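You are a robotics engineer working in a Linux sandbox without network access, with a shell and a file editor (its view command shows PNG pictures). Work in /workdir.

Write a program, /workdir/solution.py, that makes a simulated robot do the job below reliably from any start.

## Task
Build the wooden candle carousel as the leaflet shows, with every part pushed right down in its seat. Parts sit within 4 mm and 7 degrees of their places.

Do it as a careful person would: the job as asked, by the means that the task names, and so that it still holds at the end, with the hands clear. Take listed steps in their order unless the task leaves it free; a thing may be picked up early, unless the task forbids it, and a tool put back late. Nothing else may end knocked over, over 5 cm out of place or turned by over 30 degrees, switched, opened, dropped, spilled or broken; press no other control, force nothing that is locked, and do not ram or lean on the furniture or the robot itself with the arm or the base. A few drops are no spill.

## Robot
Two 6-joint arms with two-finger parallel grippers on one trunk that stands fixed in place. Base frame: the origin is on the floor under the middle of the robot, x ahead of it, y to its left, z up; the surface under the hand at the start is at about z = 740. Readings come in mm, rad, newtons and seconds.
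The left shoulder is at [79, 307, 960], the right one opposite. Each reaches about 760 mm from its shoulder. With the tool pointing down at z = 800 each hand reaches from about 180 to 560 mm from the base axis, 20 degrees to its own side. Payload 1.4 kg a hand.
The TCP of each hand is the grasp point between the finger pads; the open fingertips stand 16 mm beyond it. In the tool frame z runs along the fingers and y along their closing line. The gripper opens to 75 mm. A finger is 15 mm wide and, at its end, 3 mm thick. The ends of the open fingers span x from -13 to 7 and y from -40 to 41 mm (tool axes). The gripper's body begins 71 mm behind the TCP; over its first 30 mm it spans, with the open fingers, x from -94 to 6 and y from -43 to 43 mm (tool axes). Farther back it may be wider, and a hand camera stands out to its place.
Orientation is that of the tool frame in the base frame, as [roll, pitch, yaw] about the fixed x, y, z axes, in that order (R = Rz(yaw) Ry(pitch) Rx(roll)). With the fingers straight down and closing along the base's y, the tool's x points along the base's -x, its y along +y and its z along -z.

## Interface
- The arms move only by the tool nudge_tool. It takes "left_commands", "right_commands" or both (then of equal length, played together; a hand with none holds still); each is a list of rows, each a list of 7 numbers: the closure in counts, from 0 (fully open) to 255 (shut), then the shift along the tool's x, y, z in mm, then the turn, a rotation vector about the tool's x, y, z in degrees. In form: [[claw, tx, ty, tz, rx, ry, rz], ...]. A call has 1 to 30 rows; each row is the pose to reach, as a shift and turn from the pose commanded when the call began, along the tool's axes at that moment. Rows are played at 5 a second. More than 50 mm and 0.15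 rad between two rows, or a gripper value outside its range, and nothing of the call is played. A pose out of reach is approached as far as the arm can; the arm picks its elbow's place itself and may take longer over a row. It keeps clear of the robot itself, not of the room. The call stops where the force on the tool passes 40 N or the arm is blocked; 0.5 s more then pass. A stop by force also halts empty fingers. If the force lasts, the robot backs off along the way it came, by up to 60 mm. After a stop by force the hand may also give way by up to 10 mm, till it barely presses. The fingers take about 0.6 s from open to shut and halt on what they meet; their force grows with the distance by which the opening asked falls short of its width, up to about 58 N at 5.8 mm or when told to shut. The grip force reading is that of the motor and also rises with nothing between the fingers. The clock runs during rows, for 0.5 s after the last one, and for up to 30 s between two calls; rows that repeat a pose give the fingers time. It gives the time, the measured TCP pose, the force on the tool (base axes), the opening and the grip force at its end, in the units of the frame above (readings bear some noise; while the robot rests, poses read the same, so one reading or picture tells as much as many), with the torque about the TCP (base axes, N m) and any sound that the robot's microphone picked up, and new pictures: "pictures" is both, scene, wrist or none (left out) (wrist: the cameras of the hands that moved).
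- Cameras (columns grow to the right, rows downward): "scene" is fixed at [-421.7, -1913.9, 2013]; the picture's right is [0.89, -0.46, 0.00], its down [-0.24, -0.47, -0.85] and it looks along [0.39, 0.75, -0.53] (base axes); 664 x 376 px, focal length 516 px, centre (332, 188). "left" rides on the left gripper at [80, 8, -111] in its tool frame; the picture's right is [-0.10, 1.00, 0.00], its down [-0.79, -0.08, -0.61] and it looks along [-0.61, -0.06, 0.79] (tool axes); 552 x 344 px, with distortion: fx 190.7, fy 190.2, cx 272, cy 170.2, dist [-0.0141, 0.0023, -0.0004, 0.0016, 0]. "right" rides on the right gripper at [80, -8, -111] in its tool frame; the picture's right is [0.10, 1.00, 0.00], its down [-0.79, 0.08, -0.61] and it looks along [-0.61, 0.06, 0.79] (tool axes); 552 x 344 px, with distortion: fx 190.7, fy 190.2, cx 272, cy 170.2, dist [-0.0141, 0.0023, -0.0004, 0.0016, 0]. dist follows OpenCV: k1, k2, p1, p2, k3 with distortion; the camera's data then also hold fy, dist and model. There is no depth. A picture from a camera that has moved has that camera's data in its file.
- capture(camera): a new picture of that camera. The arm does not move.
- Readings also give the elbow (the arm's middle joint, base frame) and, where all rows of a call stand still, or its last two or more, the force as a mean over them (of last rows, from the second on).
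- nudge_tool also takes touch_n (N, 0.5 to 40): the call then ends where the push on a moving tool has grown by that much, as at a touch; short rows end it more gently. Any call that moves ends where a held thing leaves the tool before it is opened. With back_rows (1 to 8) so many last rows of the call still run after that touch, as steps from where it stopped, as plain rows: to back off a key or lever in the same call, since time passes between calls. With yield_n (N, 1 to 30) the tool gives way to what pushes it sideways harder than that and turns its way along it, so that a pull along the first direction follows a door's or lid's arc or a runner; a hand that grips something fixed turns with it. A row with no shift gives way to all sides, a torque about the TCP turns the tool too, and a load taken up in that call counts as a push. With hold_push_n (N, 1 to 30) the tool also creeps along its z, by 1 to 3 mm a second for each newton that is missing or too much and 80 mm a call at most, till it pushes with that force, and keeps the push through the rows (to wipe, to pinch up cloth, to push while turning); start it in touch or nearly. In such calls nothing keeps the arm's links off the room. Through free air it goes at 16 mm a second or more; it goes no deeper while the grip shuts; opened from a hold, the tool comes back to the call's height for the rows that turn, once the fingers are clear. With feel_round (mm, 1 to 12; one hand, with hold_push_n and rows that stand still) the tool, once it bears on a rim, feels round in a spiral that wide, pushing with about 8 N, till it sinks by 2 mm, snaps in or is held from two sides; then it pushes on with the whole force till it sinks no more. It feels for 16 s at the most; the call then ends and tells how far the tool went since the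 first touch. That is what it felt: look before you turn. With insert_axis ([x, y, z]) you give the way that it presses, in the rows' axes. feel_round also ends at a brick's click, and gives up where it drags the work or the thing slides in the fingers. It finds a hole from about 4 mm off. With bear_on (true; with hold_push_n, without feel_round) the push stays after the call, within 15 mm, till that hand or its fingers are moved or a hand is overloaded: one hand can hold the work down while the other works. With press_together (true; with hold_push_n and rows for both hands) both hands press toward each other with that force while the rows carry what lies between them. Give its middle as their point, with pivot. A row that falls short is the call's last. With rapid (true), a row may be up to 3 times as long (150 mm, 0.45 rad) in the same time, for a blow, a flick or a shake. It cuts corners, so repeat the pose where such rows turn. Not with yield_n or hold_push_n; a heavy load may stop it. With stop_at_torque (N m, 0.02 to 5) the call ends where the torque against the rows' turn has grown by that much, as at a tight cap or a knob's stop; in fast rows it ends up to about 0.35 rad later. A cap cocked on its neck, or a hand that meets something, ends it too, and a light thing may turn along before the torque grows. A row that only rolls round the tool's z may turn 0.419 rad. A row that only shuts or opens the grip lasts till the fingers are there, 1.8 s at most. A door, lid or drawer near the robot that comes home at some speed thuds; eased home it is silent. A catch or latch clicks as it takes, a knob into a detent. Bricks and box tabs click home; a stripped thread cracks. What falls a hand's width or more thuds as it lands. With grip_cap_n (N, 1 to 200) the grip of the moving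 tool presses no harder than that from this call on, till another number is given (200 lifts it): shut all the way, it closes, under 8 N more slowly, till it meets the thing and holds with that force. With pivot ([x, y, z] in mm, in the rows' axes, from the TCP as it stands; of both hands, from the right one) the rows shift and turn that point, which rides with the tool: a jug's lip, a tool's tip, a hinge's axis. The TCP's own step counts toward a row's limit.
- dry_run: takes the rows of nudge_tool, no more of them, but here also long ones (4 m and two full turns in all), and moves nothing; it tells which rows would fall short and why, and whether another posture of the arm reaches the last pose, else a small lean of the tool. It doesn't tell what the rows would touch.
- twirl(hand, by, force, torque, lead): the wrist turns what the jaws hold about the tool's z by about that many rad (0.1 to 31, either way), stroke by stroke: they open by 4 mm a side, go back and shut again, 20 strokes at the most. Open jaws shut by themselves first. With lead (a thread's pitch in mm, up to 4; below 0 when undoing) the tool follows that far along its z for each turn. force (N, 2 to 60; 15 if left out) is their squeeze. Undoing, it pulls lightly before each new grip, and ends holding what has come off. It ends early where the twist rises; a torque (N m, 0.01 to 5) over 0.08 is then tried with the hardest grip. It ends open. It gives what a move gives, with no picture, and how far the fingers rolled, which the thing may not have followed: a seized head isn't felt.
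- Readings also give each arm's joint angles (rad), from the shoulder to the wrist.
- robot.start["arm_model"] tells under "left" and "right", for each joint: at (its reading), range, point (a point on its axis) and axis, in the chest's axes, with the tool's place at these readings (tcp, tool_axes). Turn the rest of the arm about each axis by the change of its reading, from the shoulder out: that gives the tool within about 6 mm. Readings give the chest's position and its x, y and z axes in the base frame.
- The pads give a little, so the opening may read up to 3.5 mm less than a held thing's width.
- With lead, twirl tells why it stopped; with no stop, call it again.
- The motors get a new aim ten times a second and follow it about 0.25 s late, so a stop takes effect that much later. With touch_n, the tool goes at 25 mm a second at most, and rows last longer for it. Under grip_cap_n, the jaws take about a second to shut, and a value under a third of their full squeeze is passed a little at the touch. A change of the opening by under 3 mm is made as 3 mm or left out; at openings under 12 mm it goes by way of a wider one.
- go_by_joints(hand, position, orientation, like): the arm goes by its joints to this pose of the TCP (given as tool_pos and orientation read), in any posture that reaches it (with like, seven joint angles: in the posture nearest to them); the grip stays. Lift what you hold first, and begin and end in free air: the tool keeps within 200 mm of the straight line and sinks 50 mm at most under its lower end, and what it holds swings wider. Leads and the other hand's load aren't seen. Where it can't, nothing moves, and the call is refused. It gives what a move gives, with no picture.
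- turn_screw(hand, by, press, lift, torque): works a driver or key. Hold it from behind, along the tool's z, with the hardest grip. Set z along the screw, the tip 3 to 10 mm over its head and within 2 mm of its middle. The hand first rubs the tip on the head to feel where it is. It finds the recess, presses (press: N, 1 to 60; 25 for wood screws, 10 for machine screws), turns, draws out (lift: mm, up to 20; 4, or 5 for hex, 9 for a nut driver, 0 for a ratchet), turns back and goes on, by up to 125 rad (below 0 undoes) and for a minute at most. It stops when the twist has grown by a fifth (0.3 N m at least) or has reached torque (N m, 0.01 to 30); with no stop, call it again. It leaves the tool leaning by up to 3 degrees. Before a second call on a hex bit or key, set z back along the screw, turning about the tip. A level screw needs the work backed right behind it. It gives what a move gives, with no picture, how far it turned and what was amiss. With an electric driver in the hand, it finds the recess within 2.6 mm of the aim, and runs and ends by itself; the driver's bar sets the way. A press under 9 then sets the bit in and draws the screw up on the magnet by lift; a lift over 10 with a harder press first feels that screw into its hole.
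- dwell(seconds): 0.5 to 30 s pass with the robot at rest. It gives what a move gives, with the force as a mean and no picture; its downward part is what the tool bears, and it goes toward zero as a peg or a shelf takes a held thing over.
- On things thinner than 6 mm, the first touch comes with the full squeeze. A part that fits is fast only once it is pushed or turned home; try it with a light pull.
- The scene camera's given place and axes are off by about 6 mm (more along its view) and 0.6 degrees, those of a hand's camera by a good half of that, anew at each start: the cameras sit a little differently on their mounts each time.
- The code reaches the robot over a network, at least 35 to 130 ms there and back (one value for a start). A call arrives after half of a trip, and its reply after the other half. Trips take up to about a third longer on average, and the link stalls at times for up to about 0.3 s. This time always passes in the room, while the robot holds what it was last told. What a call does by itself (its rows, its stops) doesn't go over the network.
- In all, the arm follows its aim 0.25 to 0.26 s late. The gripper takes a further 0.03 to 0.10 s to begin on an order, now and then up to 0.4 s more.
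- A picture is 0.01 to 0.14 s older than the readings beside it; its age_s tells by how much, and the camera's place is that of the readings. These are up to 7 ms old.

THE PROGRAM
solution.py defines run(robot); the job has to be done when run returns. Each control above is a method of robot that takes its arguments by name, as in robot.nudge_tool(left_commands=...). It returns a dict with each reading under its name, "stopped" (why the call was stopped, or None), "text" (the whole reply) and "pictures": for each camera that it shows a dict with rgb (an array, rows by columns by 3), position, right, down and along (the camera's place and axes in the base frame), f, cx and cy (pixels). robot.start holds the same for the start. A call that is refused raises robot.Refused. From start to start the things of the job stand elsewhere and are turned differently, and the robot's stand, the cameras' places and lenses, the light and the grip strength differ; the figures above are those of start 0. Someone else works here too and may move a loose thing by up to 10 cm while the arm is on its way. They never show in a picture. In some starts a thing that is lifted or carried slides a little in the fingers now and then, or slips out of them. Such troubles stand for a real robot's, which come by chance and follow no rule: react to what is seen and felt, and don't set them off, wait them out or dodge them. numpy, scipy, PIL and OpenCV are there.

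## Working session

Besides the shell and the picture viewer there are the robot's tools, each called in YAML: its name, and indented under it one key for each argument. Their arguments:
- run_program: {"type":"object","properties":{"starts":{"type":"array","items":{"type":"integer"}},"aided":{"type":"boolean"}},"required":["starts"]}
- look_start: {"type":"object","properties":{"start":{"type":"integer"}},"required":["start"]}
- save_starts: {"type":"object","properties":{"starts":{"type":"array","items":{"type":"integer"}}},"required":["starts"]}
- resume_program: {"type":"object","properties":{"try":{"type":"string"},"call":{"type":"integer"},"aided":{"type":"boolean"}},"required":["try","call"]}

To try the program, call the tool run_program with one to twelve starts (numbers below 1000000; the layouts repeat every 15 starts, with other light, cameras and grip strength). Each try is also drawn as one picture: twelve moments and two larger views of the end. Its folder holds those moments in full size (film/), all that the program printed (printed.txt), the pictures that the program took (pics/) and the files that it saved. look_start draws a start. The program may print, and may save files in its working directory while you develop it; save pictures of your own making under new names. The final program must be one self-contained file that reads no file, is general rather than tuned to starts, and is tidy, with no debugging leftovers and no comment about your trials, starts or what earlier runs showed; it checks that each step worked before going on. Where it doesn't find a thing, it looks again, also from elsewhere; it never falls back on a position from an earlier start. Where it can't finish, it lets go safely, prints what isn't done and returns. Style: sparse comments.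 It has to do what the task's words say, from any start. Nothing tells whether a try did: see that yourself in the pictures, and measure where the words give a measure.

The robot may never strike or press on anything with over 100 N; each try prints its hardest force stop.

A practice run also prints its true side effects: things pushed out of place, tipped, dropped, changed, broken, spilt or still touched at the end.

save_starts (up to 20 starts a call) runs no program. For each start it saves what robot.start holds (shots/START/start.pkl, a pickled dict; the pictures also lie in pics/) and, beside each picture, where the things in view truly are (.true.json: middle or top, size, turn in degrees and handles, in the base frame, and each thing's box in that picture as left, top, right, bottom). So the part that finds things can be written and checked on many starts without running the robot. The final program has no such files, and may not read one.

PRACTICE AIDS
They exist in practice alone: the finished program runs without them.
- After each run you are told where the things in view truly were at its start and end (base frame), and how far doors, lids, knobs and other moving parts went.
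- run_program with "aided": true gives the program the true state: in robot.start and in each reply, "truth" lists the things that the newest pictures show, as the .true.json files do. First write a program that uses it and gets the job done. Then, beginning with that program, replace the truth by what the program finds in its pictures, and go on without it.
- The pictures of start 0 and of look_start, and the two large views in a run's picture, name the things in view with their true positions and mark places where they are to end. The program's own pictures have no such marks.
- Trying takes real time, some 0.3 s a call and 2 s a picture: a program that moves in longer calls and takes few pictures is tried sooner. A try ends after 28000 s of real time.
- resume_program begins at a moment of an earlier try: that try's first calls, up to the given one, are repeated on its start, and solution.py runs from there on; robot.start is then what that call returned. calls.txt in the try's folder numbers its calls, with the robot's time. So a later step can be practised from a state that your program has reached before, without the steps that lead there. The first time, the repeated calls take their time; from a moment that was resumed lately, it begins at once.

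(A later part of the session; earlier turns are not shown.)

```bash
            arm.move(arm.line(leaning(way, UP * 5 - way * lead, angle) @ inv(thing.local), 10))
            self.watch(arm, step)
            off = 2.5 * self.tried_off(arm, k)
            touching, dipped, upright, inside = (leaning(way, off + shift, by) for shift, by in (
                (-way * lead, angle), (0.5 * way - UP, angle), (-3 * UP, 0), (-7 * UP, 0)))
            arm.home_in(thing.local[:3, 3], touching[:3, 3], 4, 0.5)
            arm.lower(thing.local[:3, 3], touching[2, 3] - 0.7, 2)
            #D self.where("   touch", thing, touching)
            self.press(arm, thing, towards(touching, dipped, 4), [0.18 * k * way - UP * push for k in range(1, 5)])
            #D self.where("   slid", thing, touching)
            self.press(arm, thing, towards(dipped, upright, 6) + towards(upright, inside, 2),
                       [0.12 * max(5 - k, 0) * way - UP * push for k in range(8)])
            #D self.where("   inside", thing, touching)
            if thing.place[2, 3] < touching[2, 3] - 4:
                return
            arm.relax()
            arm.move(arm.line(shifted(arm.place, UP * 8), 4))
            self.world.loosen(thing, 0.4 * IN_HAND, sway(thing)[1])
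        raise Trouble("the hole wasn't found")

    def peck(self, arm, thing, step, point, mouth, stride, depth=7):
        """Lowers a point of the thing into a mouth; where it doesn't sink, looks again and tries round about."""
        for k in range(len(TRIES)):
            for look in range(2):
                T = shifted(mouth(), UP * 5) @ pose(-point)
                if not look or norm(offset(T, thing.place) * [0.01, 0.01, 0.005, 1, 1, 1]) > 0.04:
                    arm.move(arm.line(T @ inv(thing.local), 8))
                    self.watch(arm, step)
            target = mouth()[:3, 3] + stride * self.tried_off(arm, k)
            arm.home_in(apply(thing.local, point), target, 4, 0.35)
            #D self.where("   over", thing, pose(target, mouth()[:3, :3]) @ pose(-point), point)
            arm.lower(apply(thing.local, point), target[2] - depth, 4)
            #D self.where("   sunk", thing, pose(target, mouth()[:3, :3]) @ pose(-point), point)
            if -4.2 < apply(thing.place, point)[2] - target[2] < -2.2:
                self.press(arm, thing, [shifted(thing.place, -UP * 2)], [-UP * 3])
                #D self.where("   pushed", thing, pose(target, mouth()[:3, :3]) @ pose(-point), point)
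            if apply(thing.place, point)[2] < target[2] - 4.2:
                return
            arm.relax()
            arm.move(arm.line(shifted(arm.place, UP * 7), 4))
        raise Trouble("the hole wasn't found")

    def thread(self, arm, thing, step, goal):
        """Brings the thing's middle hole over the spindle."""
        spindle, = self.mounted(SPINDLE)
        self.peck(arm, thing, step, ORIGIN, lambda: pose(apply(spindle.place, UP * 189), goal()[:3, :3]), 1.8)

    def span_pillars(self, arm, bar, step):
        """Brings the crossbar, which is on the spindle, over the peg near the hand and then over the far one."""
        end = np.sign(inv(bar.local)[0, 3])
        hole, pillars = 78 * end * EX, self.mounted(PILLAR)
        pillars.sort(key=lambda t: norm(t.middle - apply(bar.place, hole)))

        def on_peg(raised, yaw=0.0):
            near, far = (apply(t.place, UP * 151) for t in pillars)
            along = unit((near - far) * [1, 1, 0]) * end
            return pose(near, np.array([along, np.cross(UP, along), UP]).T) @ turn(UP, yaw) @ turn(EY, end * raised / 156)

        self.peck(arm, bar, step, hole, lambda: on_peg(11), 1.8)
        for yaw in np.array([0, 0, 1, -1, 2, -2]) * 0.012:
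            for look in range(2):
                T = shifted(on_peg(12, yaw), -UP * 7) @ pose(-hole)
                if not look or norm(offset(T, bar.place)[3:] * [0, 0.3, 1]) > 0.006:
                    arm.move(arm.line(T @ inv(bar.local), 3))
                    self.watch(arm, step)
            level = shifted(on_peg(0, yaw), -UP * 9) @ pose(-hole)
            #D self.where("   far over", bar, level, -hole)
            self.press(arm, bar, towards(bar.place, level, 5), [-UP] * 5)
            self.world.loosen(bar, [0.3, 0, 0.3, 0, 0.03, 0], sway(bar)[1])
            self.watch(arm, step)
            #D self.where("   far sunk", bar, level, -hole)
            if apply(bar.place, -hole)[2] < level[2, 3] + 5.5:
                return
        raise Trouble("the far peg wasn't found")

    def push_home(self, arm, thing, step, goal):
        """Brings a thing that has entered its seat right down."""
        if thing.place[2, 3] > goal()[2, 3] + 30:
            arm.move(arm.line(shifted(goal(), UP * 6) @ inv(thing.local), 8))
        for k in range(3):
            down = shifted(goal(), -UP * 1.5)
            count = int(abs(thing.place[2, 3] - down[2, 3]) / 4) + 1
            rock = [moved(down, np.r_[0, 0, 0, 0.025 * k * np.array(d)]) for d in ((1, 0, 0), (0, 1, 0), (-1, 0, 0), (0, -1, 0))] * bool(k)
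            self.press(arm, thing, towards(thing.place, down, count) + rock + [down] * 2,
                       [-UP * (1.5 + k)] * count + [-UP * step.push * (1 + 0.4 * k)] * (2 + len(rock)))
            #D self.where("   pressed", thing, goal())
            arm.relax()
            self.world.loosen(thing, 0.4 * IN_HAND, sway(thing)[1])
            self.watch(arm, step)
            #D self.where("   eased", thing, goal())
            proud = thing.place[2, 3] - goal()[2, 3]
            if proud < 2:
                break
        if proud > step.depth - 2.5:
            arm.move(arm.line(shifted(arm.place, UP * 12), 4))
            raise Trouble("it didn't go in")

    def seat_of(self, thing, step, slack):
        """The free seat that the thing stands in, and is proud of by no more than slack."""
        holder, = self.mounted(step.holder)
        for k in self.free_seats(step):
            L = inv(holder.place @ step.seats[k]) @ thing.place
            twisted = L[0, 0] < 0.97 if thing.part is VANE else abs(L[0, 0]) < 0.99 and thing.part is CROSSBAR
            if norm(L[:2, 3]) < (9 if step.seats[k][2, 3] > 100 else 5) and -4 < L[2, 3] < slack and L[2, 2] > 0.99 and not twisted:
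                return k

    def free_seats(self, step):
        return [k for k in range(len(step.seats)) if all(t.seat != k for t in self.mounted(step.part))]

    def seat(self, arm, thing, step):
        """Brings the thing in the hand to the seat that suits its grip best, pushes it home and lets go."""
        world, (holder,) = self.world, self.mounted(step.holder)
        k = self.seat_of(thing, step, step.depth - 2.5)
        if k is None:
            seats, cost = self.open_seats(step)
            cost = cost + self.goal_costs(arm, thing, holder.place @ seats, step.depth + 15, 0.04)
            if not np.isfinite(cost).any():
                raise Unfit
            seat = seats[cost.argmin()]
        else:
            turns = step.seats[k] @ step.turns
            seat = turns[np.argmax((holder.place @ turns)[:, :3, 0] @ thing.place[:3, 0])]

        def goal():
            return holder.place @ seat

        #D note("seat", thing.part.name, goal()[:3, 3], "engaged" if k is not None else round(cost.min(), 1))
        if k is None:
            above = pose(UP * (step.depth + 18))
            self.approach(arm, above @ goal() @ inv(thing.local), goal()[:3, 3])
            if self.goal_costs(arm, thing, goal()[None], step.depth + 15, 0.02)[0] == np.inf:
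                raise Trouble("the seat doesn't suit the grip any more")
            self.travel(arm, above @ goal() @ inv(thing.local))
            self.watch(arm, step)
            if thing.part in PEGS:
                self.slip_in(arm, thing, step, goal)
            elif thing.part is VANE:
                self.peck(arm, thing, step, TIPS[VANE], goal, 1.3)
            else:
                self.thread(arm, thing, step, goal)
            if thing.part is CROSSBAR:
                self.span_pillars(arm, thing, step)
        self.push_home(arm, thing, step, goal)
        self.release(arm, thing, step, seat)

    def release(self, arm, thing, step, seat):
        """Lets go of a seated thing and sees whether it sits right."""
        world, (holder,) = self.world, self.mounted(step.holder)
        world.hand_over(thing, holder)
        world.loosen(thing, [0.7, 0.7, 1, 0.02, 0.02, 0.03 * bool(thing.part.turns)])
        self.let_go(arm, opening_for(thing.width))
        views = [arm.view()]
        score = self.see(views, [thing] + [t for part in step.guides for t in self.mounted(part)]).get(thing, 1)
        #D self.where("  released", thing, holder.place @ seat)
        k = self.seat_of(thing, step, 2.5)
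        if k is None or score < 0.25:
            world.hand_over(thing, None)
            self.check(arm, thing.middle, thing)
            raise Trouble("it doesn't sit right")
        thing.seat = k
        play = 0.4 + 0.6 * np.array(SWAY.get(thing.part, [0] * 6)[:3])
        world.pin(thing, holder, seat, np.r_[play, 0.02, 0.02, 0.05 if thing.part is VANE else 9])

    def open_seats(self, step):
        """All ways in which a part could sit in a free seat, in its holder's frame, and their costs. Far seats come first."""
        holder, = self.mounted(step.holder)
        free = np.array([step.seats[k] for k in self.free_seats(step)])
        near = -(holder.place @ free)[:, 0, 3] * (step.holder is BASE)
        return (free[:, None] @ step.turns).reshape(-1, 4, 4), np.repeat((near - near.min()) / 12, len(step.turns))


class Unfit(Trouble):
    """The thing can't be seated as it lies in the hand."""
E
cat > src/80_job.py <<'E'


# ---------------------------------------------------------------- the job

GOOD, FAIR = 5, 9


def rise_for(thing):
    return 34 if thing.holder else 30


class Job(Fitter):
    """Works through the leaflet."""

    def __init__(self, robot):
        arms = [Arm(robot, side) for side in SIDES]
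        arms[0].other, arms[1].other = arms[::-1]
        super().__init__(arms, None)

    def start(self):
        views = survey(self.arms)
        for arm in self.arms:
            arm.cast = colour_cast([view for view in views if view.chain is arm])
        self.world = World(self.arms, calibrate(self.arms, views))
        self.take_stock(views)

    def burdens(self, thing):
        """The loose things that lie on this one."""
        raised = inv(shifted(thing.place, np.outer([5, 12, 20, 30], UP)))
        return [t for t in self.world.things if t is not thing and t.seat is None and t.part not in (BASE, RACK, BOARD)
                and norm(t.middle - thing.middle) < t.part.radius + thing.part.radius + 30
                and thing.part.gap(apply(raised @ t.place, coarse(t.part, 2.5))).min() < 0]

    def any_way_round(self, step):
        """The part's seats for every turn of the turntable or hub that holds it."""
        base, = self.mounted(BASE)
        if step.holder is BASE:
            seats, cost = self.open_seats(step) if self.free_seats(step) else (step.seats[0] @ step.turns, np.zeros(len(step.turns)))
            return base.place @ seats, cost
        wheel = next(s for s in STEPS if s.part is step.holder)
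        goals = ((base.place @ wheel.seats[0] @ wheel.turns[::2] @ step.seats[0])[:, None] @ step.turns[::2]).reshape(-1, 4, 4)
        return goals, np.zeros(len(goals))

    def best_of(self, things, planner, enough):
        """The cheapest plan for one of the things."""
        best = Plan(), None
        for thing in things:
            best = min(best, (planner(thing), thing), key=lambda b: b[0].cost + (b[1].failures * 1.5 if b[1] else 0))
            if best[0].cost < enough:
                break
        return best

    def direct(self, step, things, goals, cost, ignored=()):
        return self.best_of(things, lambda t: carry_plan(self.rooms([t, *ignored]), t.part, t.place, goals, cost, True,
                                                         rise_for(t), step.depth + 15), GOOD - 1)

    def indirect(self, step, things, ignored=()):
        goals, cost = self.any_way_round(step)
        return self.best_of(things, lambda t: fetch_plan(self.rooms([t, *ignored]), t.part, t.place, goals, cost,
                                                         rise_for(t), step.depth + 15), 12)

    def fetch(self, plan, thing):
        thing.failures += 0.5
        self.take(plan, thing, rise_for(thing))
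        self.set_down(plan.arm, thing, plan)

    def clear_away(self, things):
        for thing in things:
            plan, _ = self.indirect(next(s for s in STEPS if s.part is thing.part), [thing])
            if plan.arm:
                return self.fetch(plan, thing) or True

    def advance(self, step):
        """Does the next thing that brings a part of this step nearer to its seat."""
        world, (holder,) = self.world, self.mounted(step.holder)
        loose = [t for t in world.all(step.part) if t.seat is None]
        if not loose:
            return self.search_table()
        for thing in loose:
            if self.seat_of(thing, step, step.depth - 2.5) is not None:
                plan = carry_plan(self.rooms([thing]), thing.part, thing.place, thing.place[None], 0, True, 0, 0)
                if plan.arm:
                    self.take(plan, thing, 0)
                    return self.seat(plan.arm, thing, step)
        free = sorted((t for t in loose if not self.burdens(t)), key=lambda t: t.failures + t.middle[0] / 500)
        if not free and self.clear_away(self.burdens(loose[0])):
            return
        free = free or loose
        seats, cost = self.open_seats(step)
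        plan, thing = self.direct(step, free, holder.place @ seats, cost)
        #D note("direct", show(plan, thing))
        riders = self.mounted(step.part) if step.holder is not BASE else []
        if plan.cost > GOOD and step.holder is not BASE:
            spun, _ = self.direct(step, free, *self.any_way_round(step), riders)
            #D note("spun", show(spun, _))
            if spun.cost < min(plan.cost - 2, FAIR):
                bearing = [np.arctan2(*(inv(holder.place) @ T)[1::-1, 3]) for T in [spun.goal, *holder.place @ seats]]
                angle = min(wrap(bearing[0] - np.array(bearing[1:])), key=abs)
                if abs(angle) > 0.15:
                    return self.spin(holder, holder if step.holder is HUB else self.mounted(SPINDLE)[0], angle)
        if plan.cost > FAIR + 4 * (thing.failures if thing else 0):
            detour, other = self.indirect(step, free, riders)
            #D note("fetch", show(detour, other))
            if detour.arm and detour.cost < plan.cost + 8:
                return self.fetch(detour, other)
        if plan.arm:
            thing.failures += 1
            self.take(plan, thing, rise_for(thing))
            return self.seat(plan.arm, thing, step)
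        self.make_room(free)

    def make_room(self, things):
        raise Trouble("no grasp")

    def recover(self, step, trouble):
        """Gets both arms clear, and deals with what a hand holds or has lost."""
        for arm in self.arms:
            arm.sync()
        for arm in self.arms:
            thing = self.held(arm)
            if thing is None:
                self.get_clear(arm)
                continue
            if arm.opening < max(0.5 * thing.width - 1, 1) or self.see([arm.view()], [thing]).get(thing, 1) < 0.15 and arm.opening < 2.5:
                fallen = shifted(thing.place, UP * (TABLE + 10 - thing.middle[2]))
                self.world.put(thing, fallen, ON_TABLE)
                self.look_for(thing, [], reach=220, fallen=True)
            elif isinstance(trouble, Unfit) or thing.retries > 2 or thing.part is not step.part:
                thing.retries = 0
                self.get_clear(arm)
                self.set_down(arm, thing)
            else:
                thing.retries += 1
                self.seat(arm, thing, step)

    def next_step(self, given_up):
        """The first step that isn't done and can be."""
        for step in STEPS:
            if step not in given_up and self.free_seats(step):
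                if any(s.part in (step.holder, *step.guides) and s.part is not step.part for s in given_up):
                    given_up.append(step)
                else:
                    return step

    def build(self):
        given_up, effort, trouble = [], collections.Counter(), None
        while (step := self.next_step(given_up)) is not None:
            stage = step, len(self.free_seats(step))
            effort[stage] += 1
            if effort[stage] > 20:
                given_up.append(step)
                continue
            try:
                if trouble:
                    last, trouble = trouble, None
                    self.recover(step, last)
                elif not self.mounted(BASE):
                    self.search_table()
                else:
                    self.advance(step)
            except (Trouble, Stopped) as error:
                #D note("TROUBLE", repr(error))
                trouble = error
            #D self.checkpoint()

    def finish(self):
        for arm in self.arms:
            self.park(arm)
        for step in STEPS:
            if self.free_seats(step):
                print("Not done:", len(self.free_seats(step)), step.part.name)


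def run(robot):
    job = Job(robot)
    job.start()
    job.build()
    job.finish()
E
python3 - <<'E'
import re
def sub(p,*pairs):
    s=open(p).read()
    for a,b in pairs:
        assert a in s,(p,a)
        s=s.replace(a,b)
    open(p,'w').write(s)
sub('src/00_head.py',("import copy\n","import collections\nimport contextlib\nimport copy\n"),("EX, EY = np.eye(3)[:2]\n","EX, EY = np.eye(3)[:2]\nORIGIN = np.zeros(3)\n"))
sub('src/35_fit.py',("STEPS","PROBES"))
sub('src/30_calib.py',("return covariance[:2 * ERRORS, :2 * ERRORS], agreed","return covariance[:2 * ERRORS, :2 * ERRORS]"),
 ("        agreed = np.zeros((len(views), 2))\n",""),("Hk, gk, *counts =","Hk, gk ="),("            agreed[[i, j]] += counts\n",""),(", weight.sum(), flat.sum()",""))
sub('src/40_world.py',("        self.seat = None\n","        self.seat, self.width, self.least, self.failures, self.retries = None, None, 0.22, 0, 0\n"),
("    def rides_on(self, other):\n        return self is other or self.holder is other or (isinstance(self.holder, Thing) and self.holder.rides_on(other))\n",
'''    @property
    def lies(self):
        return abs(self.place[2, 2]) < 0.9

    @property
    def holders(self):
        return self.holder.holders + [self.holder] if isinstance(self.holder, Thing) else []

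    def rides_on(self, other):
        return self is other or other in self.holders
'''),
('''    def add(self, part, local, spread, holder=None):
        self.things.append(Thing(part, local, holder, len(self.P)))
        self.P = np.pad(self.P, (0, 6))
        self.loosen(self.things[-1], spread)
''','''    def add(self, part, place):
        self.things.append(Thing(part, place, None, len(self.P)))
        self.P = np.pad(self.P, (0, 6))
'''))
sub('src/45_room.py',('''def arm_cloud(arm):
    rods = links(arm, arm.q) + [(*arm.frames(arm.q)[0][1:3], 50)]
    cloud = [ball(p, r)[::5] for a, b, r in rods for p in between(a, b, 25)]
    return np.concatenate(cloud + [apply(T, thinned(shape.surface, 8)) for shape, T in hand_bodies(arm.place, arm.opening)])
''','''def parked(arm):
    return arm.ik(pose([290, 510 * arm.sign, 1040]) @ aimed(0.7 * arm.sign, 0.3))[0]


@functools.cache
def arm_cloud(arm):
    """Points that lie well around the parked arm."""
    q = parked(arm)
    rods = links(arm, q) + [(*arm.frames(q)[0][1:3], 50)] + [(*apply(arm.fk(q), [[x, 0, -120], [0, 0, 0]]), 45) for x in (-60, 70)]
    return thinned(np.concatenate([ball(p, r + 30) for a, b, r in rods for p in between(a, b, 25)]), 20)
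'''),
('''    def __init__(self, world, arm, but=(), extra=(), spacing=2.5, alone=False):''','''    def __init__(self, world, arm, but=(), spacing=2.5):'''),
("t.holder is not arm] + list(extra)","not isinstance(t.holder, Arm)]"),
("+ [world.clutter] + [arm_cloud(arm.other)] * (not alone))","+ [world.clutter, arm_cloud(arm.other)])"),
("    def fingertips(self, T, opening):","    @staticmethod\n    def fingertips(T, opening):"),
("opening, held, rng, margin=22)","opening, held, margin=22)"),("rng.","RANDOM."))
sub('src/60_survey.py',('''def parked(arm):
    return arm.solve(pose([290, 510 * arm.sign, 1040]) @ aimed(0.7 * arm.sign, 0.3))[0]


''',''))
sub('src/50_grasps.py',('''def crowding(room, T, opening, lift):''','''def crowding(room, T, opening, lift, grace=0.0):'''),
("room.fingertips(T, opening) < 1,","room.fingertips(T, opening) < 1 - grace,"),
("opening[k], False), 1, 6)","opening[k], False), 1 - grace, 6)"),("room.links(q)), 5, 20)","room.links(q)), 5 - grace, 20)"),
("np.where(slack < 0.02, np.inf","np.where(slack < 0.025 - 0.01 * grace, np.inf"))
sub('src/12_motion.py',('''            aims = aims + [self.jacobian(q, p)[:3].T @ f / STIFFNESS for q, p, f in zip(Q, *push)]
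''','''            extra = np.array([self.jacobian(q, p)[:3].T @ f / STIFFNESS for q, p, f in zip(Q, *push)])
            aims = aims + extra * next((s for s in (1, 0.8, 0.6, 0.4, 0.2) if self.allows(aims + s * extra)), 0)
'''),
('''    def path(self, corners, step):''','''    def allows(self, Q):
        T = self.fk(Q)
        return self.ik(T)[1].min() > 0.003 and CHEST.distance(apply(T, BODY_TIPS)).min() > 2

    def path(self, corners, step):'''),
('''        Q, _ = self.solve(moved(start, np.linspace(0, 1, count + 1)[1:, None] * d), 2)
''','''        Q, slack = self.solve(moved(start, np.linspace(0, 1, count + 1)[1:, None] * d), 2)
        if slack.min() < -0.01:
            raise Stopped("out of reach")
'''),
('''        sure = (abs''','''        if abs(self.q - Q[-1]).max() > 0.1:
            raise Stopped("the arm fell short")
        sure = (abs'''),
('''    def grip(self, opening''','''    def lower(self, point, height, rows):
        """Brings a point of the tool to this height by the shoulder alone, so that friction holds the other joints."""
        p = apply(self.place, point)
        change = (height - p[2]) / self.jacobian(self.q, p)[2, 1]
        self.send(self.q - self.bias + np.outer(np.r_[np.arange(rows) + 1, rows] / rows * change + np.sign(change) * DRAG[1], np.eye(6)[1]))

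    def relax(self):
        self.send([self.q - self.bias] * 2)

    def sync(self):
        """Makes the robot's aim the pose that the arm is in."""
        T = self.fk(self.q)
        with contextlib.suppress(self.robot.Refused):
            self.read(self.robot.go_by_joints(hand=self.side, position=T[:3, 3].tolist(),
                                              orientation=Rotation.from_matrix(T[:3, :3]).as_euler("xyz").tolist()))
            self.aim = self.fk_aim = self.ik(T)[0]

    def grip(self, opening'''),
("self.aim = self.fk_aim = self.ik(T)[0]","self.aim = q"),("        T = self.fk(self.q)\n        with","        q, T = self.q, self.fk(self.q)\n        with"),
('''            if reply["stopped"]:
''','''            if reply["stopped"]:
                self.aim = self.q
'''))
E
```

```text
(no output)
```

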